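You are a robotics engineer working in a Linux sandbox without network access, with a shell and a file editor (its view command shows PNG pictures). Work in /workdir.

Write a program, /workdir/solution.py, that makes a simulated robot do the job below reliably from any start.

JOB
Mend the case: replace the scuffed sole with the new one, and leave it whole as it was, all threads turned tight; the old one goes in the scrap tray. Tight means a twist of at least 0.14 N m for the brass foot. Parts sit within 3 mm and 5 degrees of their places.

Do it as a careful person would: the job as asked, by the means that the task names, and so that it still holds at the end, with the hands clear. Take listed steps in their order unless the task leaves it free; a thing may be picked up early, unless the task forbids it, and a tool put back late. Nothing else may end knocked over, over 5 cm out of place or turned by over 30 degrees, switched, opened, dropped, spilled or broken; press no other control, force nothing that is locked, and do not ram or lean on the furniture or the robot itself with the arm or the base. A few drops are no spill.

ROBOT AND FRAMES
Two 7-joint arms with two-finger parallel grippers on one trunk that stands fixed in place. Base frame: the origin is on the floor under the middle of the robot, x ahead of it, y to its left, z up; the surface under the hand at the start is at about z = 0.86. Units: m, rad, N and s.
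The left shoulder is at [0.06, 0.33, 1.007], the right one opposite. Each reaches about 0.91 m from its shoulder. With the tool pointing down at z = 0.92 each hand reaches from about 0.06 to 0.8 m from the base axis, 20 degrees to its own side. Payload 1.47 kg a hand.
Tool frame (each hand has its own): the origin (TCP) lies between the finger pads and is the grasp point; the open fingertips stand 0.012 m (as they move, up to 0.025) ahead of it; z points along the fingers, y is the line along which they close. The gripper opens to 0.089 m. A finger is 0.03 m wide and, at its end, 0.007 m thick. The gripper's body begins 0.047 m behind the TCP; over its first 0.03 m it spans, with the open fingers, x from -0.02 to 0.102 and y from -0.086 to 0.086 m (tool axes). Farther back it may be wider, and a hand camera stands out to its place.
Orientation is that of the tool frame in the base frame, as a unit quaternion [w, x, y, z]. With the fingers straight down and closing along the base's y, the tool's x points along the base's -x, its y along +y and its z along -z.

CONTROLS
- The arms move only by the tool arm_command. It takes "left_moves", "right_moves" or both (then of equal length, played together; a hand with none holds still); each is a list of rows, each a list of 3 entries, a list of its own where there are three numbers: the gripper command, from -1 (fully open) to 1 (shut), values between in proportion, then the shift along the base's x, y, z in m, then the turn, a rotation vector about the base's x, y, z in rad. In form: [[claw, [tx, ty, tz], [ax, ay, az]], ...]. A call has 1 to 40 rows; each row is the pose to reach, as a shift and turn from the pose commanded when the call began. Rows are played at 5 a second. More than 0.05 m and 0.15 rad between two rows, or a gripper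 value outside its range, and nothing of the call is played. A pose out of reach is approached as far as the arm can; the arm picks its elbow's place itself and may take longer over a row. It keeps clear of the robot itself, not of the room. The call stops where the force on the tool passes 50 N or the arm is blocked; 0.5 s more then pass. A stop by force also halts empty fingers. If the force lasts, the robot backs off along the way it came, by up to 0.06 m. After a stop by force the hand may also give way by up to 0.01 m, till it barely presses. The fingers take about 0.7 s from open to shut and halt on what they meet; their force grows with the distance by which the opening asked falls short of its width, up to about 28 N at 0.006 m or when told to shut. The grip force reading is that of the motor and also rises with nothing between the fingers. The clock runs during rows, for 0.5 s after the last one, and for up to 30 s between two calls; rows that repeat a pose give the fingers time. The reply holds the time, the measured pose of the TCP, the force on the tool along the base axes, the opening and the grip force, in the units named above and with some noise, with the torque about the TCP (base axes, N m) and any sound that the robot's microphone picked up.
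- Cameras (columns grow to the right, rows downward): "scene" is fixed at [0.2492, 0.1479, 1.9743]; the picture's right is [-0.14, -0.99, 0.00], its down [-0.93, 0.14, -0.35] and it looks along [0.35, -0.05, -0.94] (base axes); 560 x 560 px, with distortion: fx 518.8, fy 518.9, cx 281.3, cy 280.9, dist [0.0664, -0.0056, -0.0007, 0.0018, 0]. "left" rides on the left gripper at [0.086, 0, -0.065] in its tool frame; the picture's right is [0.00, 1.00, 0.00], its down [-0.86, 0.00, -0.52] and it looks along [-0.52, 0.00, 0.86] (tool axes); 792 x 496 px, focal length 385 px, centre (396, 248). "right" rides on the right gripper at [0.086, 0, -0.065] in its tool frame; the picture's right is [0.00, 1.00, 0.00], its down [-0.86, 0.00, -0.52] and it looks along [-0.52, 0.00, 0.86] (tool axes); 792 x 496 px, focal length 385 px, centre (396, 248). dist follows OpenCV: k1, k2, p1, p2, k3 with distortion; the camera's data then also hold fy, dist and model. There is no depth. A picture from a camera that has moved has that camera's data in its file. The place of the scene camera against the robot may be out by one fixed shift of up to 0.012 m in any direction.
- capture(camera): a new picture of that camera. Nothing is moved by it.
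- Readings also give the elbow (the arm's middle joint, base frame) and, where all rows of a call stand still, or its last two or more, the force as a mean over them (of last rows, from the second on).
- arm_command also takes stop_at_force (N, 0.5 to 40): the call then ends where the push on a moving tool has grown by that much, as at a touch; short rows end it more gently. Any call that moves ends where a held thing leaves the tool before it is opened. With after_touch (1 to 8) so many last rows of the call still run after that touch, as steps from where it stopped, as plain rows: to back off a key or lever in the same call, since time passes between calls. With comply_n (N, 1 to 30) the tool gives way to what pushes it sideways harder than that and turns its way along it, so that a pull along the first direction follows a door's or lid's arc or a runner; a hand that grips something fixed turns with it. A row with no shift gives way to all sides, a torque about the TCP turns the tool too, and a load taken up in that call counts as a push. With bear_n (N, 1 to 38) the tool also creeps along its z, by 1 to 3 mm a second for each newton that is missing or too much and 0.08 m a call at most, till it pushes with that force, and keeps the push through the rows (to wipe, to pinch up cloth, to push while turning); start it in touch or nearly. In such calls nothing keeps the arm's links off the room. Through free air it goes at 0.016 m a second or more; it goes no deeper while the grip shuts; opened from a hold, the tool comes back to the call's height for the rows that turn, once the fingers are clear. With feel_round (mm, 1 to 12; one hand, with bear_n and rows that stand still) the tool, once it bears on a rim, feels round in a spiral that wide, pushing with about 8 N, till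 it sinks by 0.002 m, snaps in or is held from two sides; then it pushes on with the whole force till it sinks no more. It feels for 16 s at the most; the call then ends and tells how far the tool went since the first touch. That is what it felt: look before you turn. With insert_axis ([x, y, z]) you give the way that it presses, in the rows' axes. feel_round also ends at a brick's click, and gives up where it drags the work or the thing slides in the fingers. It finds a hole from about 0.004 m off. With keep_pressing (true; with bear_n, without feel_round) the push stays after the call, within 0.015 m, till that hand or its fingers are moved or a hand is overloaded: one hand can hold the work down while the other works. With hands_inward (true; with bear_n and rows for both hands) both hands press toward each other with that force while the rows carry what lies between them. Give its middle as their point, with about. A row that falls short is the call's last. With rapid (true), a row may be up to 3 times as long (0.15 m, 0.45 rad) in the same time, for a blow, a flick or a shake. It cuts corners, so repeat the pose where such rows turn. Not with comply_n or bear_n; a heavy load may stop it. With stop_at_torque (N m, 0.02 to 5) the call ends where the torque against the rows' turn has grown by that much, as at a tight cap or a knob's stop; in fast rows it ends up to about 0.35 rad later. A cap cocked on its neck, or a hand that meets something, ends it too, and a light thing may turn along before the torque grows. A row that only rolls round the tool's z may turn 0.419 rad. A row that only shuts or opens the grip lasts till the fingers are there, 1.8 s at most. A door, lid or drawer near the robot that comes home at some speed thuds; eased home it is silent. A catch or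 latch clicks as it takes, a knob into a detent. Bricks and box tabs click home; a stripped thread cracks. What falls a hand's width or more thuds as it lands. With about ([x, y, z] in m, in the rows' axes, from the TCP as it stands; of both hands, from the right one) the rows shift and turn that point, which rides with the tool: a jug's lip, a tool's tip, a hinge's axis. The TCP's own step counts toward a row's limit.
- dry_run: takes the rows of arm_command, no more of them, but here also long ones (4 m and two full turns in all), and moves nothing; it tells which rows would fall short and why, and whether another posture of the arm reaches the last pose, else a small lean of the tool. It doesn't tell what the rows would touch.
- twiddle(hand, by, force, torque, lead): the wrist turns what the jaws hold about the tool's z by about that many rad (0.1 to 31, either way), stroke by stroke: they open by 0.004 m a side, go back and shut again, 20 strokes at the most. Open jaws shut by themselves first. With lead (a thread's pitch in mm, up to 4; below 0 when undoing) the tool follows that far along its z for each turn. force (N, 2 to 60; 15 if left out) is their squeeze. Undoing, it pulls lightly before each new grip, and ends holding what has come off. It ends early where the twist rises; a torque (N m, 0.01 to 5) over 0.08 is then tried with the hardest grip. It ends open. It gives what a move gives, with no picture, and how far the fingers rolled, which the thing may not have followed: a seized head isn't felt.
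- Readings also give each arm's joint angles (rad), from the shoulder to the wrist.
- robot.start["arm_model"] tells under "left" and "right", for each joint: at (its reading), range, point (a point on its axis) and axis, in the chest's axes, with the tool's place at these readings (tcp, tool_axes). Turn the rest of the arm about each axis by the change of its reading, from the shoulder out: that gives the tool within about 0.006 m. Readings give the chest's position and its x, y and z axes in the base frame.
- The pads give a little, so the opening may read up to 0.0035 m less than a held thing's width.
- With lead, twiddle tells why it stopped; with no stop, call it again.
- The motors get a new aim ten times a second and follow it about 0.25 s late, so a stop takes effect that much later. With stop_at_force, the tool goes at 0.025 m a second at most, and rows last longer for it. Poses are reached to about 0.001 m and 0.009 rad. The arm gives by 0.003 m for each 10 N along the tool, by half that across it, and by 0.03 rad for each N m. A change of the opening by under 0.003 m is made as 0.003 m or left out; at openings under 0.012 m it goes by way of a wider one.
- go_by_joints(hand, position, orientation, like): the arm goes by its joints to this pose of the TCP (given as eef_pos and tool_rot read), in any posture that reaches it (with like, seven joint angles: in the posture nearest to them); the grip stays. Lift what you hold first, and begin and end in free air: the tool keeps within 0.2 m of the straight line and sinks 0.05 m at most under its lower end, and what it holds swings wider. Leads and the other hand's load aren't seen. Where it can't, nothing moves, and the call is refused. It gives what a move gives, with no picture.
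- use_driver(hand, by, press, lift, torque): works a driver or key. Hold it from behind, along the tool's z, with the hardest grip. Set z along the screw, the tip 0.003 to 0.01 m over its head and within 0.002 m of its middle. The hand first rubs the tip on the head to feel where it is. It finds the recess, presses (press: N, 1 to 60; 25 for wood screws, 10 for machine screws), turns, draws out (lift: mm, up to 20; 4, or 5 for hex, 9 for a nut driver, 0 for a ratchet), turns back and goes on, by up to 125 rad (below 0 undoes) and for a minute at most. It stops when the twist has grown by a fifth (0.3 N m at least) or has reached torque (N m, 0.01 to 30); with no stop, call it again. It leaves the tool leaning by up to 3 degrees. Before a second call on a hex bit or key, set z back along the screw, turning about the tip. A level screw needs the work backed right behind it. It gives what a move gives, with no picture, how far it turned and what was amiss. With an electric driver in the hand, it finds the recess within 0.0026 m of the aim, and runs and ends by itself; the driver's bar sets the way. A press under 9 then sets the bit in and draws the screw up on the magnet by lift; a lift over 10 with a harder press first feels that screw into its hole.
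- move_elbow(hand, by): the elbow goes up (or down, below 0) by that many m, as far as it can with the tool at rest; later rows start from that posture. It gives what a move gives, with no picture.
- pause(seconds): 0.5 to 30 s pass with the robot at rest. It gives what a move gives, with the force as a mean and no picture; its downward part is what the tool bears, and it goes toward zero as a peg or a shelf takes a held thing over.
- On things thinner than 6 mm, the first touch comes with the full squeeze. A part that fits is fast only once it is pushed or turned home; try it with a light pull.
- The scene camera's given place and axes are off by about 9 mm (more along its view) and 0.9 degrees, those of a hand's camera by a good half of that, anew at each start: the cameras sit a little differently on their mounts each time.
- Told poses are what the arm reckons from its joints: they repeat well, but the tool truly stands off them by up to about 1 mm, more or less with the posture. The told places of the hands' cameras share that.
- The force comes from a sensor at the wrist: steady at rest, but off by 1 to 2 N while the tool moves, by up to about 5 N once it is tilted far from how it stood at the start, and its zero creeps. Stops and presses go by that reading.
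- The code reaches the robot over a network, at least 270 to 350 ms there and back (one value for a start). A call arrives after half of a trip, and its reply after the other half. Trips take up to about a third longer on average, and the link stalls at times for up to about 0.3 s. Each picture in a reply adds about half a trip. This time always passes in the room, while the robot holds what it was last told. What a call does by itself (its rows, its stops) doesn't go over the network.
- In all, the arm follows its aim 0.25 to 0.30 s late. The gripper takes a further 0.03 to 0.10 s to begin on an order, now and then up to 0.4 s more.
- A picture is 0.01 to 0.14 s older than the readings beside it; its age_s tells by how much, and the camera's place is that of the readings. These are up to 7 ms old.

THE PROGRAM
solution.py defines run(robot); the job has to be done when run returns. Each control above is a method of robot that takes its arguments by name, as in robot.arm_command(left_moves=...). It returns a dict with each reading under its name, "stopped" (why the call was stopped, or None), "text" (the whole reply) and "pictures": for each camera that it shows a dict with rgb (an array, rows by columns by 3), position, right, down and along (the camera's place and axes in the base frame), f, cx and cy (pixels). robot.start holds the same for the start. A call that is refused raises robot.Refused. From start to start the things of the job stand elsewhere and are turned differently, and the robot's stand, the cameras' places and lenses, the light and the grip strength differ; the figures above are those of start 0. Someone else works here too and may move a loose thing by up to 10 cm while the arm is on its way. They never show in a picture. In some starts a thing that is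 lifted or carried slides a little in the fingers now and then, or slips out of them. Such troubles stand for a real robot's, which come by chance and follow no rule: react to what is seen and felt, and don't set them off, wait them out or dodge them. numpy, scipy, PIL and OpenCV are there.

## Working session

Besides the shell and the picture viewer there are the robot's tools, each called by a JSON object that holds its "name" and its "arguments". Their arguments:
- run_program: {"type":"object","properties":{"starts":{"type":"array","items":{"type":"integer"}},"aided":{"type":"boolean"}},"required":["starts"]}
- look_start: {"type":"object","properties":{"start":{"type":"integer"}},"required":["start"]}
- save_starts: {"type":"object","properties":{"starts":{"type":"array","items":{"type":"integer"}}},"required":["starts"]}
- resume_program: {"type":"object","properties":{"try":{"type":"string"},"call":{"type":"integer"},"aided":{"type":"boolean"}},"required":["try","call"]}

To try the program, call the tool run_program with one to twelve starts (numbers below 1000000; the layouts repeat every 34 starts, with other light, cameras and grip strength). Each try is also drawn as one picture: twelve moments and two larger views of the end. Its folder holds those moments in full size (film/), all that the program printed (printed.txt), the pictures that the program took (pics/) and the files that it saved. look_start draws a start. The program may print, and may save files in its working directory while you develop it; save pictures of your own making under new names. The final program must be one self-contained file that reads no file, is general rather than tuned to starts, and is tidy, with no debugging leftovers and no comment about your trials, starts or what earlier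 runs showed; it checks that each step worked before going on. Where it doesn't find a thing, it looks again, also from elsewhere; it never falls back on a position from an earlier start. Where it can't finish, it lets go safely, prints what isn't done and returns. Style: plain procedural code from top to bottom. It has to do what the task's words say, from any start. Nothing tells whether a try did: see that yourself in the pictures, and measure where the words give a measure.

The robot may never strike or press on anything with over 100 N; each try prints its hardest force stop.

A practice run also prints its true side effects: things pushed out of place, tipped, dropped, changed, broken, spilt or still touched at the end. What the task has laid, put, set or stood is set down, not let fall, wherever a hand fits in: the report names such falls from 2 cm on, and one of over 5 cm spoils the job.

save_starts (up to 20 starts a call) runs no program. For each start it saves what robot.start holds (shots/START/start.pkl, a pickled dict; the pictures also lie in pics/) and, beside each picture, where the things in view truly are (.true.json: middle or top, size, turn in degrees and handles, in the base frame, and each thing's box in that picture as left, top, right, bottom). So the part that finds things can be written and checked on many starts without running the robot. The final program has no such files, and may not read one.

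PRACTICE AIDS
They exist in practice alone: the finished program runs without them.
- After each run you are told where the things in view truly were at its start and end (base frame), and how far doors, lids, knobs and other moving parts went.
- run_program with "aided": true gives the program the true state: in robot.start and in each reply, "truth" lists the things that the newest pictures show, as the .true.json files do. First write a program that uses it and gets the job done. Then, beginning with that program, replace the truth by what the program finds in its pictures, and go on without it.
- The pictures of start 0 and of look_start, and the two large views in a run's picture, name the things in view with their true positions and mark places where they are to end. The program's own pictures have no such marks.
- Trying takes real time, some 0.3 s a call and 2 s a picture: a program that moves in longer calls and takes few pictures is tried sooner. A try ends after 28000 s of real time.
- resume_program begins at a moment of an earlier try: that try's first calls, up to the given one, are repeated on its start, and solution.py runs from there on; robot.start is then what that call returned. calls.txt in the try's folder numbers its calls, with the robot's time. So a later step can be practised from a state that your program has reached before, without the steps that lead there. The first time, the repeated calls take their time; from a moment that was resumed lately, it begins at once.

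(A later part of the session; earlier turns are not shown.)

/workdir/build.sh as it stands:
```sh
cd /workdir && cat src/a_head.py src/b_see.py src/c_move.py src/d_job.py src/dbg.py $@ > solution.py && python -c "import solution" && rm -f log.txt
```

```bash
cd /workdir && grep -H "left the tool" runs/*/log.txt | cut -c1-230 | head -70
```

```text
runs/010_start22/log.txt:#334 t=698.3 r 5r [1.00 [  0.    0.  123.8] 0.0 0.0 0.0] -> p=[ 297.8  -63.  1049.8] f=179.77 l=0.36 F=[-0.3, 0.9, 0.0] T=[-0.12, -0.05, -0.01] gap=0.0000 gf=20 j7=-2.17 stopped in row 5 (right hand): the 
runs/010_start22/log.txt:#441 t=877.3 l 12r [1.00 [ 1.761e+02 -3.596e+02  2.000e-01] 0.1 0.3 23.0] -> p=[ 456.3  220.1 1050.7] f=-26.13 l=0.26 F=[-0.1, -0.3, 0.0] T=[0.02, -0.02, -0.01] gap=0.0000 gf=23 j7=-0.09 stopped in row 10 
runs/012_start0/log.txt:#71 t=135.4 l 20r [1.00 [-1.899e+02  2.284e+02 -1.000e-01] -0.2 -0.4 -135.0] -> p=[ 337.   348.6 1050. ] f=15.87 l=0.46 F=[0.6, -0.2, 0.1] T=[0.02, 0.08, 0.0] gap=0.0000 gf=23 j7=0.49 stopped in row 17 (lef
runs/012_start8/log.txt:#63 t=127.0 l 10r [1.00 [ 0.  0. 25.] 0.0 0.0 0.0]{'_force': 9} -> p=[ 556.9  236.3 1024. ] f=146.17 l=0.32 F=[-0.1, -0.5, -0.1] T=[0.06, -0.01, -0.01] gap=0.0000 gf=23 j7=2.73 stopped in row 7 (left hand):
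runs/012_start8/log.txt:#137 t=280.6 l 20r [1.00 [ -0.   -0.  -55.8] 0.0 0.0 0.0]{'_force': 4.0} -> p=[305.1 524.8 904.7] f=45.18 l=0.46 F=[-0.1, -0.7, -0.1] T=[0.08, -0.03, -0.01] gap=0.0000 gf=22 j7=0.63 stopped in row 5 (left h
runs/012_start8/log.txt:#407 t=800.9 l 5r [1.00 [ -0.4   0.2 144.4] -0.0 0.1 -0.0] -> p=[ 365.3  305.  1050.5] f=22.49 l=0.16 F=[0.6, -0.5, -0.1] T=[0.07, 0.07, -0.02] gap=0.0000 gf=22 j7=1.33 stopped in row 5 (left hand): the hel
runs/013_start13/log.txt:#135 t=276.5 l 20r [1.00 [ -0.   -0.  -55.5] 0.0 0.0 0.0]{'_force': 4.0} -> p=[397.4 -57.8 916.3] f=-45.14 l=11.42 F=[-0.5, 0.9, -0.1] T=[-0.14, -0.07, 0.02] gap=0.0000 gf=22 j=0.9,0.4,-0.1,1.7,0.0,1.3,0.0
runs/013_start13/log.txt:#409 t=758.8 l 8r [1.00 [ 0.  0. 20.] 0.0 0.0 0.0]{'_force': 9} -> p=[391.4 -50.9 905.8] f=-44.92 l=0.11 F=[0.5, 1.0, -0.2] T=[-0.16, 0.08, -0.01] gap=0.0000 gf=22 j=0.2,0.2,0.6,2.0,-0.2,1.0,0.2 stopped in
runs/013_start19/log.txt:#318 t=588.6 l 2r [1.00 [0. 0. 0.] 0.0 0.0 0.0] -> p=[412.3 164.9 897.5] f=112.52 l=21.88 F=[0.1, 0.2, 2.6] T=[0.04, -0.07, 0.06] gap=0.0000 gf=23 j=-0.1,-0.3,0.4,2.6,0.7,0.7,1.8 stopped in row 2 (left han
runs/013_start19/log.txt:#462 t=856.2 l 2r [1.00 [0. 0. 0.] 0.0 0.0 0.0] -> p=[493.5 178.5 896.7] f=90.25 l=21.60 F=[0.0, -0.1, 0.3] T=[0.03, 0.02, 0.02] gap=0.0000 gf=22 j=-0.1,0.0,0.3,2.3,0.5,0.8,1.4 stopped in row 2 (left hand)
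runs/013_start20/log.txt:#117 t=247.4 l 8r [1.00 [ 0.  0. 20.] 0.0 0.0 0.0]{'_force': 9} -> p=[394.2 395.9 902.6] f=22.60 l=0.23 F=[-0.1, -0.8, 0.3] T=[0.12, -0.02, 0.0] gap=0.0000 gf=22 j=0.5,-0.5,-0.7,2.6,-0.4,1.0,0.5 stopped in
runs/013_start4/log.txt:#473 t=922.6 l 28r [1.00 [-227.1 -181.    12.5] -0.0 -0.3 -157.3] -> p=[ 577.1  321.2 1039.3] f=60.52 l=14.38 F=[-1.3, 0.5, -1.2] T=[-0.12, -0.19, 0.08] gap=0.0000 gf=22 j=-0.3,0.2,0.3,1.6,0.2,1.4,0.9 stopp
runs/013_start4/log.txt:#486 t=945.1 l 12r [1.00 [-2.171e+02 -1.401e+02  1.000e-01] -0.4 0.2 -67.4] -> p=[ 520.   259.3 1048.9] f=-27.40 l=9.61 F=[-0.9, 0.8, -0.9] T=[-0.11, -0.12, 0.03] gap=0.0000 gf=22 j=-0.3,0.1,0.5,1.7,-0.1,1.
runs/013_start4/log.txt:#501 t=970.9 l 9r [1.00 [-2.025e+02 -8.820e+01 -1.000e-01] -0.2 0.1 -45.1] -> p=[ 479.4  213.  1050. ] f=-47.77 l=10.75 F=[-0.4, 0.3, -0.8] T=[-0.04, -0.06, 0.02] gap=0.0000 gf=23 j=-0.5,-0.0,0.8,1.8,-0.1,1
runs/017_start17/log.txt:#147 t=323.8 l 27r [1.00 [-3.117e+02  1.257e+02  1.000e-01] -0.1 -0.0 170.1] -> p=[ 311.8  170.7 1050.3] f=-38.64 l=0.23 F=[0.1, 0.1, -0.1] T=[-0.02, 0.02, 0.0] gap=0.0000 gf=23 j=0.8,-0.6,-0.2,2.4,-0.1,1.
runs/020_start13/log.txt:#203 t=436.2 l 2r [1.00 [-25.7 -16.1  -0. ] 0.3 -0.1 5.1] -> p=[ 215.8  186.3 1050.1] f=-90.16 l=0.51 F=[-0.3, 1.0, -0.2] T=[-0.14, -0.04, 0.0] gap=0.0000 gf=23 j=0.7,-0.9,0.0,2.5,0.0,1.6,-0.8 stopped in r
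runs/020_start13/log.txt:#517 t=971.2 l 5r [1.00 [1.000e-01 2.000e-01 1.235e+02] -0.1 -0.0 0.0] -> p=[ 300.8 -124.5 1049.6] f=0.11 l=0.34 F=[-0.1, 1.5, -0.2] T=[-0.22, -0.04, -0.01] gap=0.0000 gf=22 j=0.5,0.1,0.6,1.7,-0.1,1.4,1.1 
runs/020_start13/log.txt:#533 t=1000.1 l 9r [1.00 [  45.3 -281.7  -20.8] -0.2 -0.5 -0.3] -> p=[ 319.  -120.2 1049.7] f=0.46 l=0.23 F=[-0.1, 1.4, -0.5] T=[-0.21, -0.01, -0.01] gap=0.0000 gf=23 j=0.4,0.2,0.7,1.6,-0.1,1.4,1.1 stopped
runs/020_start17/log.txt:#73 t=143.5 l 26r [1.00 [-1.825e+02 -4.010e+01 -1.000e-01] -0.3 -0.3 179.0] -> p=[ 365.5  155.  1049.7] f=45.28 l=0.16 F=[-0.1, 0.2, -0.6] T=[-0.01, 0.0, -0.01] gap=0.0000 gf=22 j=0.3,-0.4,0.2,2.2,0.1,1.4,
runs/020_start18/log.txt:#57 t=116.9 l 10r [1.00 [ 0.  0. 25.] 0.0 0.0 0.0]{'_force': 9} -> p=[ 514.1  183.6 1018.4] f=139.76 l=0.26 F=[0.2, -0.2, -0.4] T=[0.03, 0.03, 0.0] gap=0.0000 gf=23 j=0.3,-0.0,0.0,1.9,0.0,1.2,2.8 stopped i
runs/020_start18/log.txt:#470 t=924.3 l 37r [1.00 [ 34.1 -70.9  -0.1] -0.3 0.0 98.0] -> p=[ 384.1  276.7 1050.2] f=-26.46 l=0.32 F=[0.5, 0.4, -0.1] T=[-0.03, 0.07, 0.01] gap=0.0000 gf=23 j=0.3,-0.5,-0.1,2.3,-0.0,1.4,-0.3 stopped i
runs/020_start18/log.txt:#654 t=1322.0 l 8r [1.00 [ 0.  0. 20.] 0.0 0.0 0.0]{'_force': 9} -> p=[349.9 545.6 905.7] f=45.03 l=0.26 F=[0.7, 0.2, -0.5] T=[-0.02, 0.1, -0.01] gap=0.0000 gf=23 j=-0.2,-0.3,-0.4,2.5,-0.2,0.9,0.3 stopped 
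runs/025_start2053/log.txt:#59 t=117.8 l 16r [1.00 [-1.292e+02  1.427e+02 -1.000e-01] 0.0 0.1 -108.1] -> p=[ 331.2  383.1 1049.9] f=65.50 l=0.11 F=[-0.4, -0.3, 0.0] T=[0.04, -0.05, 0.0] gap=0.0000 gf=23 j=0.2,-0.7,-0.3,2.4,-0.2,1.
runs/025_start2053/log.txt:#331 t=659.5 l 13r [1.00 [ 0.  0. 35.] 0.0 0.0 0.0]{'_force': 9} -> p=[215.4 186.3 919.4] f=-89.68 l=0.16 F=[-0.4, 0.1, -0.3] T=[-0.02, -0.07, -0.01] gap=0.0000 gf=22 j=1.3,-1.1,-0.5,2.9,-0.5,1.3,-0.4 st
runs/025_start2053/log.txt:#423 t=841.0 l 5r [1.00 [  0.    0.4 144.4] -0.1 0.0 0.0] -> p=[ 325.1  504.9 1049.2] f=22.26 l=0.11 F=[-0.7, -0.2, -0.4] T=[0.04, -0.11, 0.0] gap=0.0000 gf=23 j=0.7,-1.0,-0.8,2.3,-0.7,1.7,0.5 stopped in
runs/025_start2057/log.txt:#309 t=606.5 l 4r [1.00 [ 11.5 -10.4 -51.3] 1.7 0.0 0.0] -> p=[ 531.2  100.5 1015. ] f=-43.07 l=1.69 F=[0.2, 0.2, 0.1] T=[0.0, 0.04, 0.0] gap=0.0000 gf=23 j=1.1,0.2,-0.7,1.7,0.1,1.3,-0.4 stopped in row 4
runs/025_start2057/log.txt:#320 t=631.4 l 19r [1.00 [-148.3  282.7   10.9] 0.0 0.1 132.5] -> p=[ 384.2  387.4 1050.2] f=90.16 l=0.46 F=[0.2, 0.0, -0.1] T=[0.02, 0.04, -0.01] gap=0.0000 gf=23 j=0.6,-0.6,-0.6,2.3,-0.3,1.4,1.7 stoppe
runs/025_start2066/log.txt:#283 t=568.5 l 9r [1.00 [ -53.9 -284.9   20.5] -0.1 0.0 -55.9] -> p=[ 533.5  126.7 1070.5] f=27.91 l=0.11 F=[0.1, 0.0, 0.0] T=[0.01, 0.0, 0.01] gap=0.0000 gf=23 j=0.3,0.1,0.1,1.6,-0.0,1.4,0.9 stopped in 
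runs/025_start2068/log.txt:#131 t=289.4 l 10r [1.00 [ 0.  0. 25.] 0.0 0.0 0.0]{'_force': 9} -> p=[4.2970e+02 4.0000e-01 1.0308e+03] f=114.65 l=0.41 F=[-0.3, 0.6, -0.5] T=[-0.1, -0.04, 0.0] gap=0.0000 gf=22 j=0.5,0.1,0.2,1.8,-0.0,1
runs/025_start2068/log.txt:#552 t=1191.1 l 8r [1.00 [ 0.  0. 20.] 0.0 0.0 0.0]{'_force': 9} -> p=[375.4 470.9 905.5] f=22.26 l=0.00 F=[1.7, -0.1, 0.3] T=[-0.01, 0.24, -0.02] gap=0.0000 gf=23 j=-0.1,-0.4,-0.3,2.6,-0.1,0.9,0.1 stopp
runs/025_start2068/log.txt:#572 t=1224.8 l 5r [1.00 [ 1.000e-01 -1.000e-01  1.447e+02] -0.1 -0.1 0.0] -> p=[ 371.8  478.1 1050.1] f=22.49 l=0.16 F=[1.7, -0.2, 0.6] T=[0.0, 0.26, -0.04] gap=0.0000 gf=23 j=-0.2,-0.5,-0.2,2.2,-0.1,1.
runs/026_start2053/log.txt:#213 t=1244.0 l 8r [1.00 [ 0.  0. 20.] 0.0 0.0 0.0]{'_force': 9} -> p=[260.7 505.3 901.4] f=45.13 l=0.16 F=[-0.9, -0.3, 0.1] T=[0.05, -0.12, 0.0] gap=0.0000 gf=23 j=-0.3,-0.7,-0.4,2.8,-0.3,1.0,0.3 stoppe
runs/027_start3061/log.txt:#67 t=133.2 l 10r [1.00 [ 0.  0. 25.] 0.0 0.0 0.0]{'_force': 9} -> p=[ 511.2  178.2 1030.9] f=138.89 l=0.26 F=[0.2, -0.2, 0.0] T=[0.03, 0.02, -0.01] gap=0.0000 gf=23 j=0.2,-0.0,0.1,1.9,-0.0,1.3,2.8 stopp
runs/027_start3061/log.txt:#369 t=743.5 l 8r [1.00 [ 0.  0. 20.] 0.0 0.0 0.0]{'_force': 9} -> p=[225.8 314.2 900.2] f=-0.11 l=0.11 F=[-0.1, 0.2, -0.5] T=[-0.03, -0.02, -0.02] gap=0.0000 gf=23 j=0.3,-1.3,-0.2,3.0,-0.2,1.4,0.3 stopp
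runs/027_start3066/log.txt:#69 t=133.8 l 10r [1.00 [ 0.  0. 25.] 0.0 0.0 0.0]{'_force': 9} -> p=[ 537.4  203.5 1025.6] f=142.08 l=0.00 F=[-0.1, 0.3, -0.6] T=[-0.04, -0.01, 0.0] gap=0.0000 gf=23 j=0.2,0.1,0.1,1.8,-0.0,1.3,2.7 stopp
runs/027_start3066/log.txt:#238 t=505.0 l 5r [1.00 [-0.7  0.3 -0. ] -0.0 0.1 26.6] -> p=[ 410.1  375.2 1049.8] f=26.71 l=0.16 F=[0.4, 0.1, -0.3] T=[0.01, 0.07, -0.01] gap=0.0000 gf=22 j=0.6,-0.5,-0.5,2.2,-0.3,1.4,0.6 stopped in ro
runs/027_start3066/log.txt:#271 t=557.4 l 3r [1.00 [ 0.  0. 30.] 0.0 0.0 0.0] -> p=[396.2 395.9 916.2] f=-89.84 l=0.16 F=[0.2, -0.3, -0.1] T=[0.05, 0.04, -0.01] gap=0.0000 gf=23 j=0.9,-0.7,-1.0,2.5,-0.6,1.1,-1.2 stopped in row 3 (
runs/027_start3066/log.txt:#688 t=1325.5 l 5r [1.00 [3.000e-01 1.000e-01 1.444e+02] 0.1 0.2 0.1] -> p=[ 301.   157.7 1050.2] f=-44.82 l=0.11 F=[0.1, -0.4, 0.0] T=[0.08, 0.03, -0.01] gap=0.0000 gf=23 j=-0.3,-0.8,0.6,2.3,0.4,1.5,-0.
runs/027_start3068/log.txt:#328 t=628.2 l 5r [1.00 [ -0.6   0.  143.8] -0.1 -0.0 -0.1] -> p=[ 339.6  347.  1032.7] f=-0.11 l=0.23 F=[0.3, 0.1, -0.5] T=[-0.01, 0.05, 0.01] gap=0.0000 gf=23 j=-0.4,-0.7,0.2,2.4,0.1,1.4,-0.2 stopped i
runs/027_start3068/log.txt:#401 t=745.7 l 5r [1.00 [  0.   -0.2 155.7] 0.1 -0.0 0.0] -> p=[ 420.8  506.9 1050.6] f=-7.34 l=0.36 F=[0.7, 0.1, 0.6] T=[-0.03, 0.08, 0.0] gap=0.0000 gf=19 j=-0.5,-0.3,0.0,2.1,0.0,1.3,-0.6 stopped in ro
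runs/027_start3070/log.txt:#253 t=496.6 l 12r [1.00 [ -9.2 -21.8   0.4] 69.3 -28.7 -0.2] -> p=[314.7 213.5 909.1] f=67.52 l=46.83 F=[-0.3, 1.2, 0.5] T=[-0.13, 0.0, -0.07] gap=0.0000 gf=21 j=0.6,-0.3,0.3,2.6,-0.6,1.3,2.4 stopped in
runs/027_start3070/log.txt:#425 t=815.7 l 12r [1.00 [-185.2   29.4   11.3] 0.3 -0.0 -67.6] -> p=[ 367.3  175.4 1048.5] f=-87.31 l=11.60 F=[-0.1, 1.0, -0.1] T=[-0.12, -0.01, 0.01] gap=0.0000 gf=23 j=0.1,-0.4,0.4,2.2,-0.0,1.4,-1.1 s
runs/027_start3070/log.txt:#487 t=925.6 l 5r [1.00 [ 3.000e-01 -1.000e-01  1.441e+02] 0.0 -0.0 -0.0] -> p=[ 357.7  192.6 1048.4] f=-0.11 l=0.16 F=[-0.2, 0.5, -0.3] T=[-0.08, -0.02, 0.02] gap=0.0000 gf=23 j=-0.1,-0.6,0.4,2.3,0.2,1.
runs/027_start3070/log.txt:#523 t=990.7 l 34r [1.00 [-102.8 -127.5    0. ] -0.2 -0.1 157.4] -> p=[ 436.9  275.6 1049.7] f=63.13 l=11.70 F=[0.2, 0.8, -0.2] T=[-0.12, 0.04, -0.01] gap=0.0000 gf=22 j=-0.4,-0.5,0.4,2.2,0.4,1.3,0.9 sto
runs/027_start3070/log.txt:#559 t=1052.4 l 23r [1.00 [-1.783e+02 -2.412e+02 -2.000e-01] 0.3 0.1 -157.3] -> p=[ 359.5  185.2 1050. ] f=-67.57 l=0.41 F=[0.3, 0.8, 0.4] T=[-0.12, 0.06, 0.01] gap=0.0000 gf=21 j=0.1,-0.5,0.3,2.3,0.1,1.
runs/027_start3070/log.txt:#579 t=1087.4 l 25r [1.00 [-1.030e+01  2.011e+02 -1.000e-01] -0.1 0.1 176.4] -> p=[ 361.6  237.1 1049.8] f=-34.55 l=0.11 F=[0.5, 0.8, -0.3] T=[-0.12, 0.07, 0.02] gap=0.0000 gf=23 j=-0.1,-0.6,0.3,2.3,0.2,
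runs/027_start3075/log.txt:#131 t=283.3 l 7r [1.00 [ 0.3 -9.2 -0.1] 0.3 0.2 40.1] -> p=[ 280.3   94.9 1049.8] f=-27.66 l=0.26 F=[-0.4, 0.6, 0.3] T=[-0.1, -0.04, -0.01] gap=0.0000 gf=23 j=0.8,-0.5,-0.0,2.3,-0.0,1.4,0.3 stopped in r
runs/027_start3075/log.txt:#149 t=313.1 l 8r [1.00 [ 0.  0. 20.] 0.0 0.0 0.0]{'_force': 9} -> p=[275.4 100.  905.5] f=-44.92 l=0.11 F=[-0.4, 0.3, -0.2] T=[-0.04, -0.05, 0.0] gap=0.0000 gf=23 j=0.9,-0.5,-0.1,2.7,-0.0,0.9,0.1 stoppe
runs/027_start3075/log.txt:#269 t=536.1 l 5r [1.00 [1.000e-01 2.000e-01 1.247e+02] 0.0 -0.1 -0.0] -> p=[ 310.5  166.  1049.9] f=-157.63 l=0.23 F=[-0.2, 0.6, -0.1] T=[-0.09, -0.03, 0.03] gap=0.0000 gf=22 j=0.9,-0.6,-0.2,2.4,-0.1,1.
runs/027_start3075/log.txt:#537 t=1024.5 l 4r [1.00 [-18.  116.2  -0. ] -0.0 0.1 -0.1] -> p=[ 280.1   95.7 1049.2] f=-67.25 l=0.23 F=[-0.1, 0.7, -0.3] T=[-0.11, -0.02, 0.05] gap=0.0000 gf=22 j=1.2,-0.6,-0.3,2.3,-0.1,1.4,-0.2 stopp
runs/027_start3089/log.txt:#215 t=428.0 l 28r [1.00 [ 62.8 189.9  -0. ] -0.1 0.0 157.4] -> p=[ 318.1  313.5 1049.7] f=39.19 l=20.26 F=[0.6, -0.1, -0.2] T=[0.01, 0.04, 0.01] gap=0.0000 gf=23 j=0.9,-0.8,-0.7,2.3,-0.2,1.7,1.1 stopped
runs/027_start3089/log.txt:#229 t=452.4 l 5r [1.00 [  0.   -0.4 123.7] -0.0 0.0 -0.0] -> p=[ 292.6  260.2 1049.8] f=44.99 l=21.44 F=[-0.2, 0.6, 0.6] T=[-0.07, -0.08, 0.06] gap=0.0000 gf=22 j=0.9,-0.8,-0.6,2.4,-0.1,1.6,1.3 stopped 
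runs/027_start3090/log.txt:#92 t=201.1 l 10r [1.00 [ 0.  0. 25.] 0.0 0.0 0.0]{'_force': 9} -> p=[ 572.7   16.5 1018.2] f=118.25 l=0.32 F=[-0.1, -0.1, 0.0] T=[0.01, 0.0, 0.0] gap=0.0000 gf=22 j=0.8,0.5,-0.3,1.3,0.1,1.4,2.5 stopped 
runs/034_start3060/log.txt:#104 t=209.4 l 15r [1.00 [-2.539e+02  4.833e+02 -1.000e-01] -0.0 -0.1 -95.7] -> p=[ 470.8  117.3 1049.3] f=86.68 l=0.16 F=[-0.1, -0.1, -0.2] T=[0.03, -0.02, -0.02] gap=0.0000 gf=22 j=1.2,-0.1,-0.7,1.9,-0
runs/034_start3060/log.txt:#224 t=437.1 l 17r [1.00 [ -99.2 -135.1   -0. ] 0.2 0.1 -112.5] -> p=[ 359.7  182.  1050. ] f=33.46 l=0.41 F=[0.0, 0.2, 0.3] T=[-0.01, -0.01, -0.02] gap=0.0000 gf=22 j=0.6,-0.5,-0.1,2.3,-0.1,1.4,1.1 stop
runs/034_start3070/log.txt:#194 t=389.1 l 12r [1.00 [ -9.3 -21.2   0.3] 69.2 -28.9 -0.2] -> p=[319.1 230.6 908.9] f=67.20 l=55.05 F=[-0.4, 1.0, 0.6] T=[-0.13, 0.0, -0.09] gap=0.0000 gf=22 j=0.5,-0.2,0.5,2.6,-0.7,1.4,2.5 stopped in
runs/034_start3070/log.txt:#252 t=491.1 l 9r [0.20 [ 180.4 -228.9    0. ] 0.0 0.0 0.0] -> p=[ 359.6  368.8 1050.2] f=-9.64 l=0.11 F=[-0.4, 1.0, 0.0] T=[-0.13, -0.05, 0.0] gap=0.0000 gf=23 j=0.6,-0.7,-0.5,2.3,-0.3,1.5,0.1 stopped i
runs/034_start3094/log.txt:#201 t=393.0 l 8r [1.00 [ 0.  0. 20.] 0.0 0.0 0.0]{'_force': 9} -> p=[266.3 115.4 905.5] f=-45.03 l=0.00 F=[-0.1, 0.1, -0.5] T=[-0.01, -0.01, 0.01] gap=0.0000 gf=22 j=0.2,-0.6,0.6,2.7,0.4,1.0,-0.3 stoppe
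runs/034_start3094/log.txt:#263 t=509.7 l 19r [1.00 [-2.000e-01  2.612e+02  0.000e+00] 0.2 0.2 132.9] -> p=[ 310.4  358.7 1050.3] f=39.77 l=0.32 F=[-0.4, 0.0, -0.3] T=[0.01, -0.07, -0.01] gap=0.0000 gf=23 j=-0.1,-0.8,0.0,2.5,0.0,1
runs/034_start3094/log.txt:#283 t=541.1 l 8r [1.00 [ 0.  0. 20.] 0.0 0.0 0.0]{'_force': 9} -> p=[312.3 323.5 905.4] f=0.23 l=0.11 F=[-0.6, 0.2, -0.1] T=[-0.02, -0.08, -0.01] gap=0.0000 gf=22 j=0.1,-0.7,-0.0,2.8,-0.0,1.0,0.1 stoppe
runs/034_start3094/log.txt:#374 t=704.8 l 20r [1.00 [-1.028e+02 -1.307e+02 -1.000e-01] 0.1 0.1 -134.9] -> p=[ 355.6  168.5 1049.6] f=37.34 l=0.16 F=[-0.2, -0.2, 0.0] T=[0.03, -0.02, 0.0] gap=0.0000 gf=22 j=0.1,-0.5,0.3,2.3,0.2,1.4
runs/034_start3094/log.txt:#449 t=846.0 l 18r [1.00 [ 43.4 248.4   0. ] 0.1 0.1 122.7] -> p=[ 285.4  223.2 1049.9] f=7.57 l=0.36 F=[-0.4, -0.3, 0.2] T=[0.04, -0.07, 0.0] gap=0.0000 gf=22 j=0.2,-0.8,0.2,2.5,0.1,1.5,0.4 stopped in r
runs/034_start3095/log.txt:#318 t=594.7 l 5r [1.00 [ -0.2  -0.4 133.7] 0.1 -0.0 0.1] -> p=[ 314.9  109.3 1050.4] f=-67.32 l=0.36 F=[0.4, -0.2, -0.7] T=[0.03, 0.06, 0.0] gap=0.0000 gf=22 j=1.0,-0.5,-0.2,2.3,-0.1,1.4,-0.4 stopped in
runs/034_start3096/log.txt:#288 t=573.9 l 10r [1.00 [ 1.111e+02  3.227e+02 -1.000e-01] 0.0 0.4 43.7] -> p=[ 390.   446.3 1050.3] f=-1.38 l=0.26 F=[0.8, 0.2, 0.0] T=[-0.03, 0.12, 0.0] gap=0.0000 gf=23 j=0.4,-0.5,-0.6,2.2,-0.3,1.4,-
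runs/034_start3096/log.txt:#497 t=959.3 l 12r [1.00 [-16.8 -16.3   0.5] 53.2 -53.3 -0.1] -> p=[269.8 114.8 909.5] f=44.80 l=50.26 F=[-0.2, 0.4, -0.2] T=[-0.06, -0.03, -0.05] gap=0.0000 gf=22 j=0.7,-0.2,0.6,2.5,-0.7,1.3,2.4 stopped
runs/034_start3098/log.txt:#444 t=826.6 l 17r [1.00 [-4.360e+01 -2.082e+02 -1.000e-01] -0.0 -0.0 -112.3] -> p=[ 396.8  204.1 1050.2] f=19.34 l=0.36 F=[0.5, 0.1, 0.2] T=[-0.05, 0.08, 0.01] gap=0.0000 gf=22 j=0.9,-0.5,-0.5,2.2,-0.2,
runs/034_start3098/log.txt:#527 t=983.5 l 11r [1.00 [ 6.900e+00  2.412e+02 -2.000e-01] 0.0 -0.1 72.7] -> p=[ 399.1  405.3 1049.6] f=5.39 l=0.41 F=[0.5, 0.2, -0.3] T=[-0.06, 0.1, 0.0] gap=0.0000 gf=22 j=0.8,-0.7,-0.7,2.2,-0.4,1.5,0
runs/034_start3100/log.txt:#142 t=274.5 l 11r [1.00 [ 90.4 358.7  -0. ] 0.2 -0.1 28.9] -> p=[ 345.8  232.6 1050.5] f=-33.35 l=0.16 F=[0.4, -0.6, 0.0] T=[0.11, 0.06, 0.01] gap=0.0000 gf=23 j=1.1,-0.7,-0.5,2.3,-0.3,1.5,0.1 stopped i
runs/034_start3100/log.txt:#200 t=373.3 l 19r [1.00 [ -0.  -0. -46.] 0.0 0.0 0.0]{'_force': 4.0} -> p=[326.5 144.2 900.8] f=-112.17 l=0.36 F=[0.3, -0.1, 0.6] T=[0.02, 0.04, 0.0] gap=0.0000 gf=21 j=0.2,-0.5,0.4,2.6,0.2,0.9,-1.5 sto
runs/034_start3100/log.txt:#552 t=989.9 l 12r [1.00 [-16.5 -16.7   0.3] 53.2 -53.1 0.1] -> p=[323.2 161.9 908.9] f=45.32 l=40.07 F=[-0.4, -0.5, 0.5] T=[0.03, -0.01, -0.01] gap=0.0000 gf=23 j=0.2,-0.6,0.8,2.7,-0.4,0.9,1.9 stopped i
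```

```bash
cd /workdir && cat > t24.py <<'E'
import re,glob,sys,numpy as np
for r in sorted(glob.glob('runs/0[1-3]*')):
    try: L=open(r+'/log.txt').read().split('\n')
    except: continue
    for i,l in enumerate(L):
        if 'left the tool' in l and ' l ' in l[:22] and "0.  0. 25.]" in l:
            p=np.array([float(x) for x in re.search(r'p=\[([^\]]*)\]',l).group(1).split()])
            seen=[x for x in L[i:i+80] if 'foot seen [' in x][:1]
            q=np.array([float(x) for x in re.search(r'\[([^\]]*)\]',seen[0]).group(1).split()]) if seen else None
            print(r[5:],p.round(), None if q is None else (q-[p[0],p[1],0]).round())
E
python t24.py
```

```text
012_start8 [ 557.  236. 1024.] [ -1.  -3. 965.]
020_start18 [ 514.  184. 1018.] [ -0.  -2. 965.]
025_start2068 [ 430.    0. 1031.] [  2.   4. 965.]
027_start3061 [ 511.  178. 1031.] [  1.  -4. 965.]
027_start3066 [ 537.  204. 1026.] [  1.  -3. 965.]
027_start3090 [ 573.   16. 1018.] [ -3.   6. 965.]
038_start1021 [ 571.  -21. 1019.] [ -2.   6. 974.]
```

```bash
cd /workdir && for r in 1006 1003; do echo == $r; grep -E "DROP|GOT|^>> (fetch|tip|slide|unscrew)|leant|out of reach|fell short|widths" runs/038_start$r/log.txt | sed 's/\[(.*//' | awk '/widths/{printf "w%.0f ", $3*1000; next} /^>>/{printf "%s ", $2; next} {print substr($0,1,150)}'; done; grep -c -E "leant|blocked|short of" runs/038_*/log.txt | tr '\n' ' '
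```

```text
== 1006
slide_case slide_case unscrew slide_case unscrew w22 w22      DROP 0 [395. 395. 860.] 0.96 0.927
fetch_foot w22 w22      GOT 0 55 
     DROP 1 [498. 340. 860.] 0.61 1.03
fetch_foot fetch_foot slide_case slide_case w24 w24 w24 w24 w24 w21 w24 w24 w24 w24 w23 w21 tip_foot w24 w24 w24 w22 w24 w24 w24 w24 w24 w21 tip_foot w24 w21 w24 w21 w16 w21 tip_foot w22 w22      GOT 1 387 
     DROP 2 [333. 125. 860.] 0.72 0.961
fetch_foot slide_case w22 w22      GOT 2 60 
     DROP 3 [373. 119. 860.] 0.38 0.962
fetch_foot slide_case w24 w22 w16 w21 tip_foot w22 w22 tip_foot w24 w20 w24 w21 w16 w21 tip_foot w22 w22      GOT 3 259 
== 1003
slide_case slide_case unscrew slide_case unscrew w21 w21      DROP 0 [515.  16. 860.] 0.48 1.009
fetch_foot slide_case w24 w24 w24 w24 w24 w21 w24 w24 w24 w24 w24 w21 tip_foot w24 w20 w24 w21 w16 w21 tip_foot w22 w22      GOT 0 244 
     DROP 1 [460.  86. 860.] 0.57 1.01
fetch_foot slide_case w22 w16 w20 tip_foot w23 w23 w16 w22 tip_foot w22 w22      GOT 1 184 
     DROP 2 [512.  14. 860.] 0.55 0.986
fetch_foot #389 t=721.1 l 19r [1.00 [-195.4   25.7    2.9] -0.2 0.2 0.1] -> p=[590.8 -12.2 984.4] f=-45.04 l=11.56 F=[-0.2, 0.6, -0.4] T=[-0.06, -0.02, 0.01] gap
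slide_case w22 w22      GOT 2 65 
     DROP 3 [558.  62. 860.] 0.65 1.031
fetch_foot slide_case w23 w24 w24 w22 w24 w24 w24 w24 w24 w22 tip_foot fetch_foot slide_case w22 w24 w24 w23 w24 w24 w22 tip_foot w24 w21 w24 w21 w16 w21 tip_foot w22 w22      GOT 3 316 
runs/038_start1000/log.txt:0 runs/038_start1003/log.txt:0 runs/038_start1006/log.txt:0 runs/038_start1009/log.txt:0 runs/038_start1012/log.txt:0 runs/038_start1015/log.txt:0 runs/038_start1018/log.txt:0 runs/038_start1021/log.txt:0 runs/038_start1024/log.txt:0 runs/038_start1027/log.txt:0 runs/038_start4086/log.txt:0 
```

```bash
cd /workdir && grep -E "^#(386|387|388|389|390|391) " runs/038_start1003/log.txt | cut -c1-420; grep -h -o -E "(leant|out of reach|fell short)[^|]{0,80}" runs/038_*/log.txt | sort | uniq -c
```

```text
#386 t=714.8 l 2r [0.10 [0. 0. 1.] 0.0 0.0 0.0] -> p=[587.5  -7.8 888.1] f=-45.04 l=11.56 F=[-0.1, 0.6, 0.2] T=[-0.07, -0.02, 0.0] gap=0.0396 gf=0 j=0.7,0.8,-0.2,1.0,0.1,1.5,-0.3  
#387 t=716.5 l 2r [1.00 [0. 0. 0.] 0.0 0.0 0.0] -> p=[587.5  -7.8 888. ] f=-45.04 l=11.56 F=[-0.2, 0.4, 0.1] T=[-0.06, -0.03, 0.0] gap=0.0216 gf=28 j=0.7,0.8,-0.2,1.0,0.1,1.5,-0.3  
#388 t=719.7 l 12r [1.00 [ 5.6 -5.6 39.2] 0.0 0.0 0.0]{'_force': 4.5} -> p=[592.6 -12.8 927. ] f=-45.04 l=11.56 F=[0.1, 0.0, -1.0] T=[0.04, 0.02, -0.01] gap=0.0216 gf=28 j=0.7,0.9,-0.2,0.9,0.1,1.6,-0.3  
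#389 t=721.1 l 19r [1.00 [-195.4   25.7    2.9] -0.2 0.2 0.1] -> p=[590.8 -12.2 984.4] f=-45.04 l=11.56 F=[-0.2, 0.6, -0.4] T=[-0.06, -0.02, 0.01] gap=0.0216 gf=28 j=0.6,1.0,-0.2,0.4,0.1,1.9,-0.2  left hand out of reach, approached as far as the arm can: row 3 (row 3: the arm is stretched; short by 0.018 m and 0.0 rad)
#390 t=722.8 l 4r [1.00 [ 0.   0.  65.6] -8.1 -12.5 0.0] -> p=[ 590.6  -12.2 1049.8] f=-44.71 l=4.62 F=[-0.3, 0.5, -0.6] T=[-0.06, -0.04, -0.01] gap=0.0216 gf=28 j=0.8,0.5,-0.3,1.1,0.1,1.4,-0.3  
#391 t=724.8 l 6r [1.00 [-193.1   24.5    0. ] 7.9 12.8 0.0] -> p=[ 397.7   12.6 1049.8] f=-44.93 l=11.69 F=[-0.3, 0.2, -0.5] T=[-0.01, -0.04, 0.0] gap=0.0216 gf=28 j=0.9,0.1,-0.2,1.6,0.0,1.6,-0.0  
      1 out of reach, approached as far as the arm can: row 3 (row 3: the arm is stretched; short by
```

```bash
cd /workdir && sh build.sh && python lint.py; for n in 4092 4094 4095 4096 4098 4102 4109 4110 4111 4112 4113 4120; do echo -n "$((n % 34)) "; done
```

```text
unused local t in call
12 14 15 16 18 22 29 30 31 32 33 6 
```

{"name": "run_program", "arguments": {"starts": [4092,4094,4095,4096,4098,4102,4109,4110,4111,4112,4113,4120]}}

```text
start 4092: the program ran to its end; ended at 1081 s after 496 calls; force stops 0; side effects: none; picture: runs/039_start4092/film.png
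truly, at the start (base frame, m): green vanity case middle [0.634, 0.141, 0.92], turned -81.0 degrees; new sole middle [0.548, 0.43, 0.882], turned -21.0 degrees; guard rim middle [0.638, 0.142, 0.968], turned -81.0 degrees; brass foot middle [0.579, 0.215, 0.98], turned -81.0 degrees; brass foot middle [0.604, 0.054, 0.98], turned -81.0 degrees; brass foot middle [0.672, 0.23, 0.98], turned -81.0 degrees; brass foot middle [0.698, 0.068, 0.98], turned -81.0 degrees; scuffed sole middle [0.638, 0.142, 0.974], turned -81.0 degrees; scrap tray top [0.648, -0.186, 0.863], turned -91.0 degrees; scrap tray middle [0.648, -0.186, 0.875], turned -91.0 degrees
truly, at the end (base frame, m): green vanity case middle [0.63, 0.143, 0.92], turned -81.0 degrees; new sole middle [0.635, 0.143, 0.974], turned -81.0 degrees; guard rim middle [0.635, 0.143, 0.968], turned -81.0 degrees; brass foot middle [0.575, 0.217, 0.98], turned 78.0 degrees; brass foot middle [0.601, 0.055, 0.98], turned 49.0 degrees; brass foot middle [0.669, 0.232, 0.98], turned 37.0 degrees; brass foot middle [0.694, 0.07, 0.98], turned 20.0 degrees; scuffed sole middle [0.65, -0.186, 0.878], turned -91.0 degrees; scrap tray top [0.648, -0.186, 0.863], turned -91.0 degrees; repair board middle [0.573, 0.471, 0.864], turned -110.0 degrees
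Done: the new sole is on, the feet are tight, and the old sole is in the tray.

start 4094: the program ran to its end; ended at 1080 s after 504 calls; force stops 0; side effects: none; picture: runs/039_start4094/film.png
truly, at the start (base frame, m): green vanity case middle [0.546, 0.181, 0.92], turned -70.0 degrees; new sole middle [0.601, 0.478, 0.882], turned -36.0 degrees; guard rim middle [0.55, 0.182, 0.968], turned -70.0 degrees; brass foot middle [0.478, 0.244, 0.98], turned -70.0 degrees; brass foot middle [0.533, 0.089, 0.98], turned -70.0 degrees; brass foot middle [0.567, 0.276, 0.98], turned -70.0 degrees; brass foot middle [0.622, 0.121, 0.98], turned -70.0 degrees; scuffed sole middle [0.55, 0.182, 0.974], turned -70.0 degrees; scrap tray top [0.603, -0.123, 0.863], turned -94.0 degrees; scrap tray middle [0.603, -0.123, 0.875], turned -94.0 degrees
truly, at the end (base frame, m): green vanity case middle [0.545, 0.18, 0.92], turned -70.0 degrees; new sole middle [0.55, 0.181, 0.974], turned -70.0 degrees; guard rim middle [0.55, 0.18, 0.968], turned -70.0 degrees; brass foot middle [0.477, 0.242, 0.98], turned -8.0 degrees; brass foot middle [0.533, 0.088, 0.98], turned 64.0 degrees; brass foot middle [0.566, 0.274, 0.98], turned 73.0 degrees; brass foot middle [0.622, 0.12, 0.98], turned 17.0 degrees; scuffed sole middle [0.605, -0.123, 0.878], turned -93.0 degrees; scrap tray top [0.603, -0.123, 0.863], turned -94.0 degrees
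Done: the new sole is on, the feet are tight, and the old sole is in the tray.

start 4095: the program ran to its end; ended at 1090 s after 496 calls; force stops 0; side effects: none; picture: runs/039_start4095/film.png
truly, at the start (base frame, m): green vanity case middle [0.572, 0.021, 0.92], turned -81.0 degrees; new sole middle [0.679, 0.344, 0.882], turned -46.0 degrees; guard rim middle [0.576, 0.022, 0.968], turned -81.0 degrees; brass foot middle [0.517, 0.096, 0.98], turned -81.0 degrees; brass foot middle [0.542, -0.067, 0.98], turned -81.0 degrees; brass foot middle [0.611, 0.11, 0.98], turned -81.0 degrees; brass foot middle [0.636, -0.052, 0.98], turned -81.0 degrees; scuffed sole middle [0.576, 0.022, 0.974], turned -81.0 degrees; scrap tray top [0.732, -0.271, 0.863], turned -94.0 degrees; repair board middle [0.613, 0.364, 0.864], turned -88.0 degrees
truly, at the end (base frame, m): green vanity case middle [0.57, 0.017, 0.92], turned -82.0 degrees; new sole middle [0.574, 0.018, 0.974], turned -82.0 degrees; guard rim middle [0.574, 0.017, 0.968], turned -82.0 degrees; brass foot middle [0.516, 0.092, 0.98], turned 67.0 degrees; brass foot middle [0.539, -0.07, 0.98], turned 53.0 degrees; brass foot middle [0.61, 0.106, 0.98], turned 52.0 degrees; brass foot middle [0.633, -0.056, 0.98], turned 18.0 degrees; scuffed sole middle [0.732, -0.271, 0.878], turned -94.0 degrees; scrap tray top [0.732, -0.271, 0.863], turned -94.0 degrees
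Done: the new sole is on, the feet are tight, and the old sole is in the tray.

start 4096: the program ran to its end; ended at 1102 s after 506 calls; force stops 0; side effects: none; picture: runs/039_start4096/film.png
truly, at the start (base frame, m): green vanity case middle [0.617, 0.142, 0.92], turned -136.0 degrees; new sole middle [0.547, 0.52, 0.882], turned -101.0 degrees; guard rim middle [0.62, 0.138, 0.968], turned -136.0 degrees; brass foot middle [0.646, 0.23, 0.98], turned -136.0 degrees; brass foot middle [0.528, 0.115, 0.98], turned -136.0 degrees; brass foot middle [0.712, 0.162, 0.98], turned -136.0 degrees; brass foot middle [0.595, 0.047, 0.98], turned -136.0 degrees; scuffed sole middle [0.62, 0.138, 0.974], turned -136.0 degrees; scrap tray top [0.55, -0.186, 0.863], turned -69.0 degrees
truly, at the end (base frame, m): green vanity case middle [0.612, 0.138, 0.92], turned -136.0 degrees; new sole middle [0.615, 0.134, 0.974], turned -136.0 degrees; guard rim middle [0.615, 0.134, 0.968], turned -136.0 degrees; brass foot middle [0.641, 0.226, 0.98], turned 10.0 degrees; brass foot middle [0.523, 0.112, 0.98], turned 10.0 degrees; brass foot middle [0.707, 0.158, 0.98], turned -41.0 degrees; brass foot middle [0.59, 0.044, 0.98], turned 7.0 degrees; scuffed sole middle [0.55, -0.186, 0.878], turned -69.0 degrees; repair board middle [0.565, 0.494, 0.864], turned -95.0 degrees
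Done: the new sole is on, the feet are tight, and the old sole is in the tray.

start 4098: the program ran to its end; ended at 1090 s after 504 calls; force stops 0; side effects: none; picture: runs/039_start4098/film.png
truly, at the start (base frame, m): green vanity case middle [0.511, 0.091, 0.92], turned -120.0 degrees; new sole middle [0.668, 0.374, 0.882], turned -46.0 degrees; guard rim middle [0.515, 0.089, 0.968], turned -120.0 degrees; brass foot middle [0.514, 0.183, 0.98], turned -120.0 degrees; brass foot middle [0.433, 0.041, 0.98], turned -120.0 degrees; brass foot middle [0.596, 0.136, 0.98], turned -120.0 degrees; brass foot middle [0.515, -0.006, 0.98], turned -120.0 degrees; scuffed sole middle [0.515, 0.089, 0.974], turned -120.0 degrees; scrap tray top [0.71, -0.214, 0.863], turned -86.0 degrees
truly, at the end (base frame, m): green vanity case middle [0.511, 0.094, 0.92], turned -121.0 degrees; new sole middle [0.515, 0.091, 0.974], turned -121.0 degrees; guard rim middle [0.516, 0.092, 0.968], turned -121.0 degrees; brass foot middle [0.516, 0.186, 0.98], turned 45.0 degrees; brass foot middle [0.433, 0.045, 0.98], turned 33.0 degrees; brass foot middle [0.598, 0.138, 0.98], turned -5.0 degrees; brass foot middle [0.514, -0.003, 0.98], turned 10.0 degrees; scuffed sole middle [0.71, -0.214, 0.878], turned -86.0 degrees; scrap tray top [0.71, -0.214, 0.863], turned -86.0 degrees; repair board middle [0.619, 0.446, 0.864], turned -113.0 degrees
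Done: the new sole is on, the feet are tight, and the old sole is in the tray.

start 4102: the program ran to its end; ended at 1110 s after 528 calls; force stops 0; side effects: none; picture: runs/039_start4102/film.png
truly, at the start (base frame, m): green vanity case middle [0.518, 0.07, 0.92], turned -98.0 degrees; new sole middle [0.637, 0.388, 0.882], turned 46.0 degrees; guard rim middle [0.522, 0.069, 0.968], turned -98.0 degrees; brass foot middle [0.487, 0.157, 0.98], turned -98.0 degrees; brass foot middle [0.464, -0.005, 0.98], turned -98.0 degrees; brass foot middle [0.581, 0.144, 0.98], turned -98.0 degrees; brass foot middle [0.558, -0.018, 0.98], turned -98.0 degrees; scuffed sole middle [0.522, 0.069, 0.974], turned -98.0 degrees; scrap tray top [0.666, -0.278, 0.863], turned -97.0 degrees
truly, at the end (base frame, m): green vanity case middle [0.517, 0.068, 0.92], turned -99.0 degrees; new sole middle [0.522, 0.067, 0.974], turned 81.0 degrees; guard rim middle [0.522, 0.067, 0.968], turned -99.0 degrees; brass foot middle [0.487, 0.156, 0.98], turned 46.0 degrees; brass foot middle [0.463, -0.006, 0.98], turned 24.0 degrees; brass foot middle [0.581, 0.142, 0.98], turned 17.0 degrees; brass foot middle [0.556, -0.021, 0.98], turned 8.0 degrees; scuffed sole middle [0.666, -0.278, 0.878], turned 83.0 degrees; scrap tray top [0.666, -0.278, 0.863], turned -97.0 degrees; repair board middle [0.568, 0.387, 0.864], turned -104.0 degrees
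Done: the new sole is on, the feet are tight, and the old sole is in the tray.

start 4109: the program ran to its end; ended at 1144 s after 503 calls; force stops 0; side effects: none; picture: runs/039_start4109/film.png
truly, at the start (base frame, m): green vanity case middle [0.498, 0.189, 0.92], turned -128.0 degrees; new sole middle [0.675, 0.604, 0.882], turned -135.0 degrees; guard rim middle [0.501, 0.187, 0.968], turned -128.0 degrees; brass foot middle [0.515, 0.28, 0.98], turned -128.0 degrees; brass foot middle [0.413, 0.152, 0.98], turned -128.0 degrees; brass foot middle [0.589, 0.221, 0.98], turned -128.0 degrees; brass foot middle [0.487, 0.093, 0.98], turned -128.0 degrees; scuffed sole middle [0.501, 0.187, 0.974], turned -128.0 degrees; scrap tray top [0.581, -0.138, 0.863], turned -88.0 degrees
truly, at the end (base frame, m): green vanity case middle [0.501, 0.195, 0.92], turned -129.0 degrees; new sole middle [0.505, 0.192, 0.974], turned 51.0 degrees; guard rim middle [0.505, 0.193, 0.968], turned -129.0 degrees; brass foot middle [0.518, 0.286, 0.98], turned 24.0 degrees; brass foot middle [0.416, 0.158, 0.98], turned -12.0 degrees; brass foot middle [0.592, 0.227, 0.98], turned -8.0 degrees; brass foot middle [0.49, 0.099, 0.98], turned 7.0 degrees; scuffed sole middle [0.582, -0.138, 0.878], turned -88.0 degrees; scrap tray top [0.581, -0.138, 0.863], turned -88.0 degrees; repair board middle [0.553, 0.518, 0.864], turned -82.0 degrees
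Done: the new sole is on, the feet are tight, and the old sole is in the tray.

start 4110: the program ran to its end; ended at 1088 s after 516 calls; force stops 0; side effects: none; picture: runs/039_start4110/film.png
truly, at the start (base frame, m): green vanity case middle [0.532, 0.106, 0.92], turned -98.0 degrees; new sole middle [0.733, 0.476, 0.882], turned 26.0 degrees; guard rim middle [0.537, 0.105, 0.968], turned -98.0 degrees; brass foot middle [0.501, 0.193, 0.98], turned -98.0 degrees; brass foot middle [0.479, 0.03, 0.98], turned -98.0 degrees; brass foot middle [0.595, 0.18, 0.98], turned -98.0 degrees; brass foot middle [0.573, 0.017, 0.98], turned -98.0 degrees; scuffed sole middle [0.537, 0.105, 0.974], turned -98.0 degrees; scrap tray top [0.548, -0.21, 0.863], turned -100.0 degrees; scrap tray middle [0.548, -0.21, 0.875], turned -100.0 degrees
truly, at the end (base frame, m): green vanity case middle [0.531, 0.107, 0.92], turned -98.0 degrees; new sole middle [0.536, 0.106, 0.974], turned 82.0 degrees; guard rim middle [0.535, 0.107, 0.968], turned -98.0 degrees; brass foot middle [0.5, 0.194, 0.98], turned 56.0 degrees; brass foot middle [0.477, 0.032, 0.98], turned -162.0 degrees; brass foot middle [0.594, 0.181, 0.98], turned 15.0 degrees; brass foot middle [0.571, 0.018, 0.98], turned 18.0 degrees; scuffed sole middle [0.548, -0.21, 0.878], turned 80.0 degrees; scrap tray top [0.548, -0.21, 0.863], turned -100.0 degrees
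Done: the new sole is on, the feet are tight, and the old sole is in the tray.

start 4111: the program ran to its end; ended at 1270 s after 613 calls; force stops 0; side effects: none; picture: runs/039_start4111/film.png
truly, at the start (base frame, m): green vanity case middle [0.576, 0.034, 0.92], turned -68.0 degrees; new sole middle [0.637, 0.35, 0.882], turned -151.0 degrees; guard rim middle [0.58, 0.036, 0.968], turned -68.0 degrees; brass foot middle [0.505, 0.094, 0.98], turned -68.0 degrees; brass foot middle [0.568, -0.058, 0.98], turned -68.0 degrees; brass foot middle [0.593, 0.13, 0.98], turned -68.0 degrees; brass foot middle [0.655, -0.022, 0.98], turned -68.0 degrees; scuffed sole middle [0.58, 0.036, 0.974], turned -68.0 degrees; scrap tray top [0.674, -0.294, 0.863], turned -70.0 degrees
truly, at the end (base frame, m): green vanity case middle [0.573, 0.032, 0.92], turned -68.0 degrees; new sole middle [0.577, 0.033, 0.974], turned -68.0 degrees; guard rim middle [0.577, 0.033, 0.968], turned -68.0 degrees; brass foot middle [0.502, 0.092, 0.98], turned 39.0 degrees; brass foot middle [0.564, -0.061, 0.98], turned -151.0 degrees; brass foot middle [0.59, 0.127, 0.98], turned -74.0 degrees; brass foot middle [0.652, -0.025, 0.98], turned 37.0 degrees; scuffed sole middle [0.672, -0.294, 0.878], turned -70.0 degrees; scrap tray top [0.674, -0.294, 0.863], turned -70.0 degrees
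Done: the new sole is on, the feet are tight, and the old sole is in the tray.

start 4112: the program ran to its end; ended at 1175 s after 561 calls; force stops 0; side effects: none; picture: runs/039_start4112/film.png
truly, at the start (base frame, m): green vanity case middle [0.572, 0.095, 0.92], turned -93.0 degrees; new sole middle [0.83, 0.462, 0.882], turned 144.0 degrees; guard rim middle [0.576, 0.095, 0.968], turned -93.0 degrees; brass foot middle [0.533, 0.179, 0.98], turned -93.0 degrees; brass foot middle [0.524, 0.015, 0.98], turned -93.0 degrees; brass foot middle [0.628, 0.174, 0.98], turned -93.0 degrees; brass foot middle [0.619, 0.01, 0.98], turned -93.0 degrees; scuffed sole middle [0.576, 0.095, 0.974], turned -93.0 degrees; scrap tray top [0.757, -0.203, 0.863], turned -62.0 degrees
truly, at the end (base frame, m): green vanity case middle [0.571, 0.092, 0.92], turned -93.0 degrees; new sole middle [0.576, 0.091, 0.974], turned 87.0 degrees; guard rim middle [0.576, 0.091, 0.968], turned -93.0 degrees; brass foot middle [0.533, 0.176, 0.98], turned 63.0 degrees; brass foot middle [0.524, 0.012, 0.98], turned 21.0 degrees; brass foot middle [0.627, 0.171, 0.98], turned -5.0 degrees; brass foot middle [0.619, 0.007, 0.98], turned 15.0 degrees; scuffed sole middle [0.757, -0.203, 0.878], turned -62.0 degrees; scrap tray top [0.757, -0.203, 0.863], turned -62.0 degrees
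Done: the new sole is on, the feet are tight, and the old sole is in the tray.

start 4113: the program ran to its end; ended at 1096 s after 498 calls; force stops 0; side effects: none; picture: runs/039_start4113/film.png
truly, at the start (base frame, m): green vanity case middle [0.581, -0.01, 0.92], turned -62.0 degrees; new sole middle [0.71, 0.35, 0.882], turned -74.0 degrees; guard rim middle [0.584, -0.008, 0.968], turned -62.0 degrees; brass foot middle [0.504, 0.043, 0.98], turned -62.0 degrees; brass foot middle [0.581, -0.102, 0.98], turned -62.0 degrees; brass foot middle [0.588, 0.087, 0.98], turned -62.0 degrees; brass foot middle [0.665, -0.058, 0.98], turned -62.0 degrees; scuffed sole middle [0.584, -0.008, 0.974], turned -62.0 degrees; scrap tray top [0.656, -0.328, 0.863], turned -87.0 degrees; repair board middle [0.6, 0.299, 0.864], turned -86.0 degrees
truly, at the end (base frame, m): green vanity case middle [0.577, -0.005, 0.92], turned -62.0 degrees; new sole middle [0.581, -0.002, 0.974], turned -62.0 degrees; guard rim middle [0.58, -0.003, 0.968], turned -62.0 degrees; brass foot middle [0.5, 0.048, 0.98], turned 76.0 degrees; brass foot middle [0.576, -0.098, 0.98], turned 47.0 degrees; brass foot middle [0.585, 0.092, 0.98], turned 86.0 degrees; brass foot middle [0.661, -0.054, 0.98], turned 45.0 degrees; scuffed sole middle [0.656, -0.327, 0.878], turned -88.0 degrees; scrap tray top [0.656, -0.328, 0.863], turned -87.0 degrees
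Done: the new sole is on, the feet are tight, and the old sole is in the tray.

start 4120: the program ran to its end; ended at 1099 s after 517 calls; force stops 0; side effects: none; picture: runs/039_start4120/film.png
truly, at the start (base frame, m): green vanity case middle [0.586, 0.097, 0.92], turned -102.0 degrees; new sole middle [0.718, 0.452, 0.882], turned 110.0 degrees; guard rim middle [0.59, 0.096, 0.968], turned -102.0 degrees; brass foot middle [0.562, 0.186, 0.98], turned -102.0 degrees; brass foot middle [0.526, 0.026, 0.98], turned -102.0 degrees; brass foot middle [0.654, 0.166, 0.98], turned -102.0 degrees; brass foot middle [0.619, 0.006, 0.98], turned -102.0 degrees; scuffed sole middle [0.59, 0.096, 0.974], turned -102.0 degrees; scrap tray top [0.677, -0.223, 0.863], turned -108.0 degrees
truly, at the end (base frame, m): green vanity case middle [0.583, 0.093, 0.92], turned -102.0 degrees; new sole middle [0.587, 0.092, 0.974], turned 77.0 degrees; guard rim middle [0.587, 0.091, 0.968], turned -103.0 degrees; brass foot middle [0.558, 0.182, 0.98], turned 55.0 degrees; brass foot middle [0.523, 0.022, 0.98], turned 19.0 degrees; brass foot middle [0.651, 0.162, 0.98], turned 22.0 degrees; brass foot middle [0.616, 0.001, 0.98], turned 23.0 degrees; scuffed sole middle [0.677, -0.222, 0.878], turned -107.0 degrees; scrap tray top [0.677, -0.223, 0.863], turned -108.0 degrees
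Done: the new sole is on, the feet are tight, and the old sole is in the tray.
```

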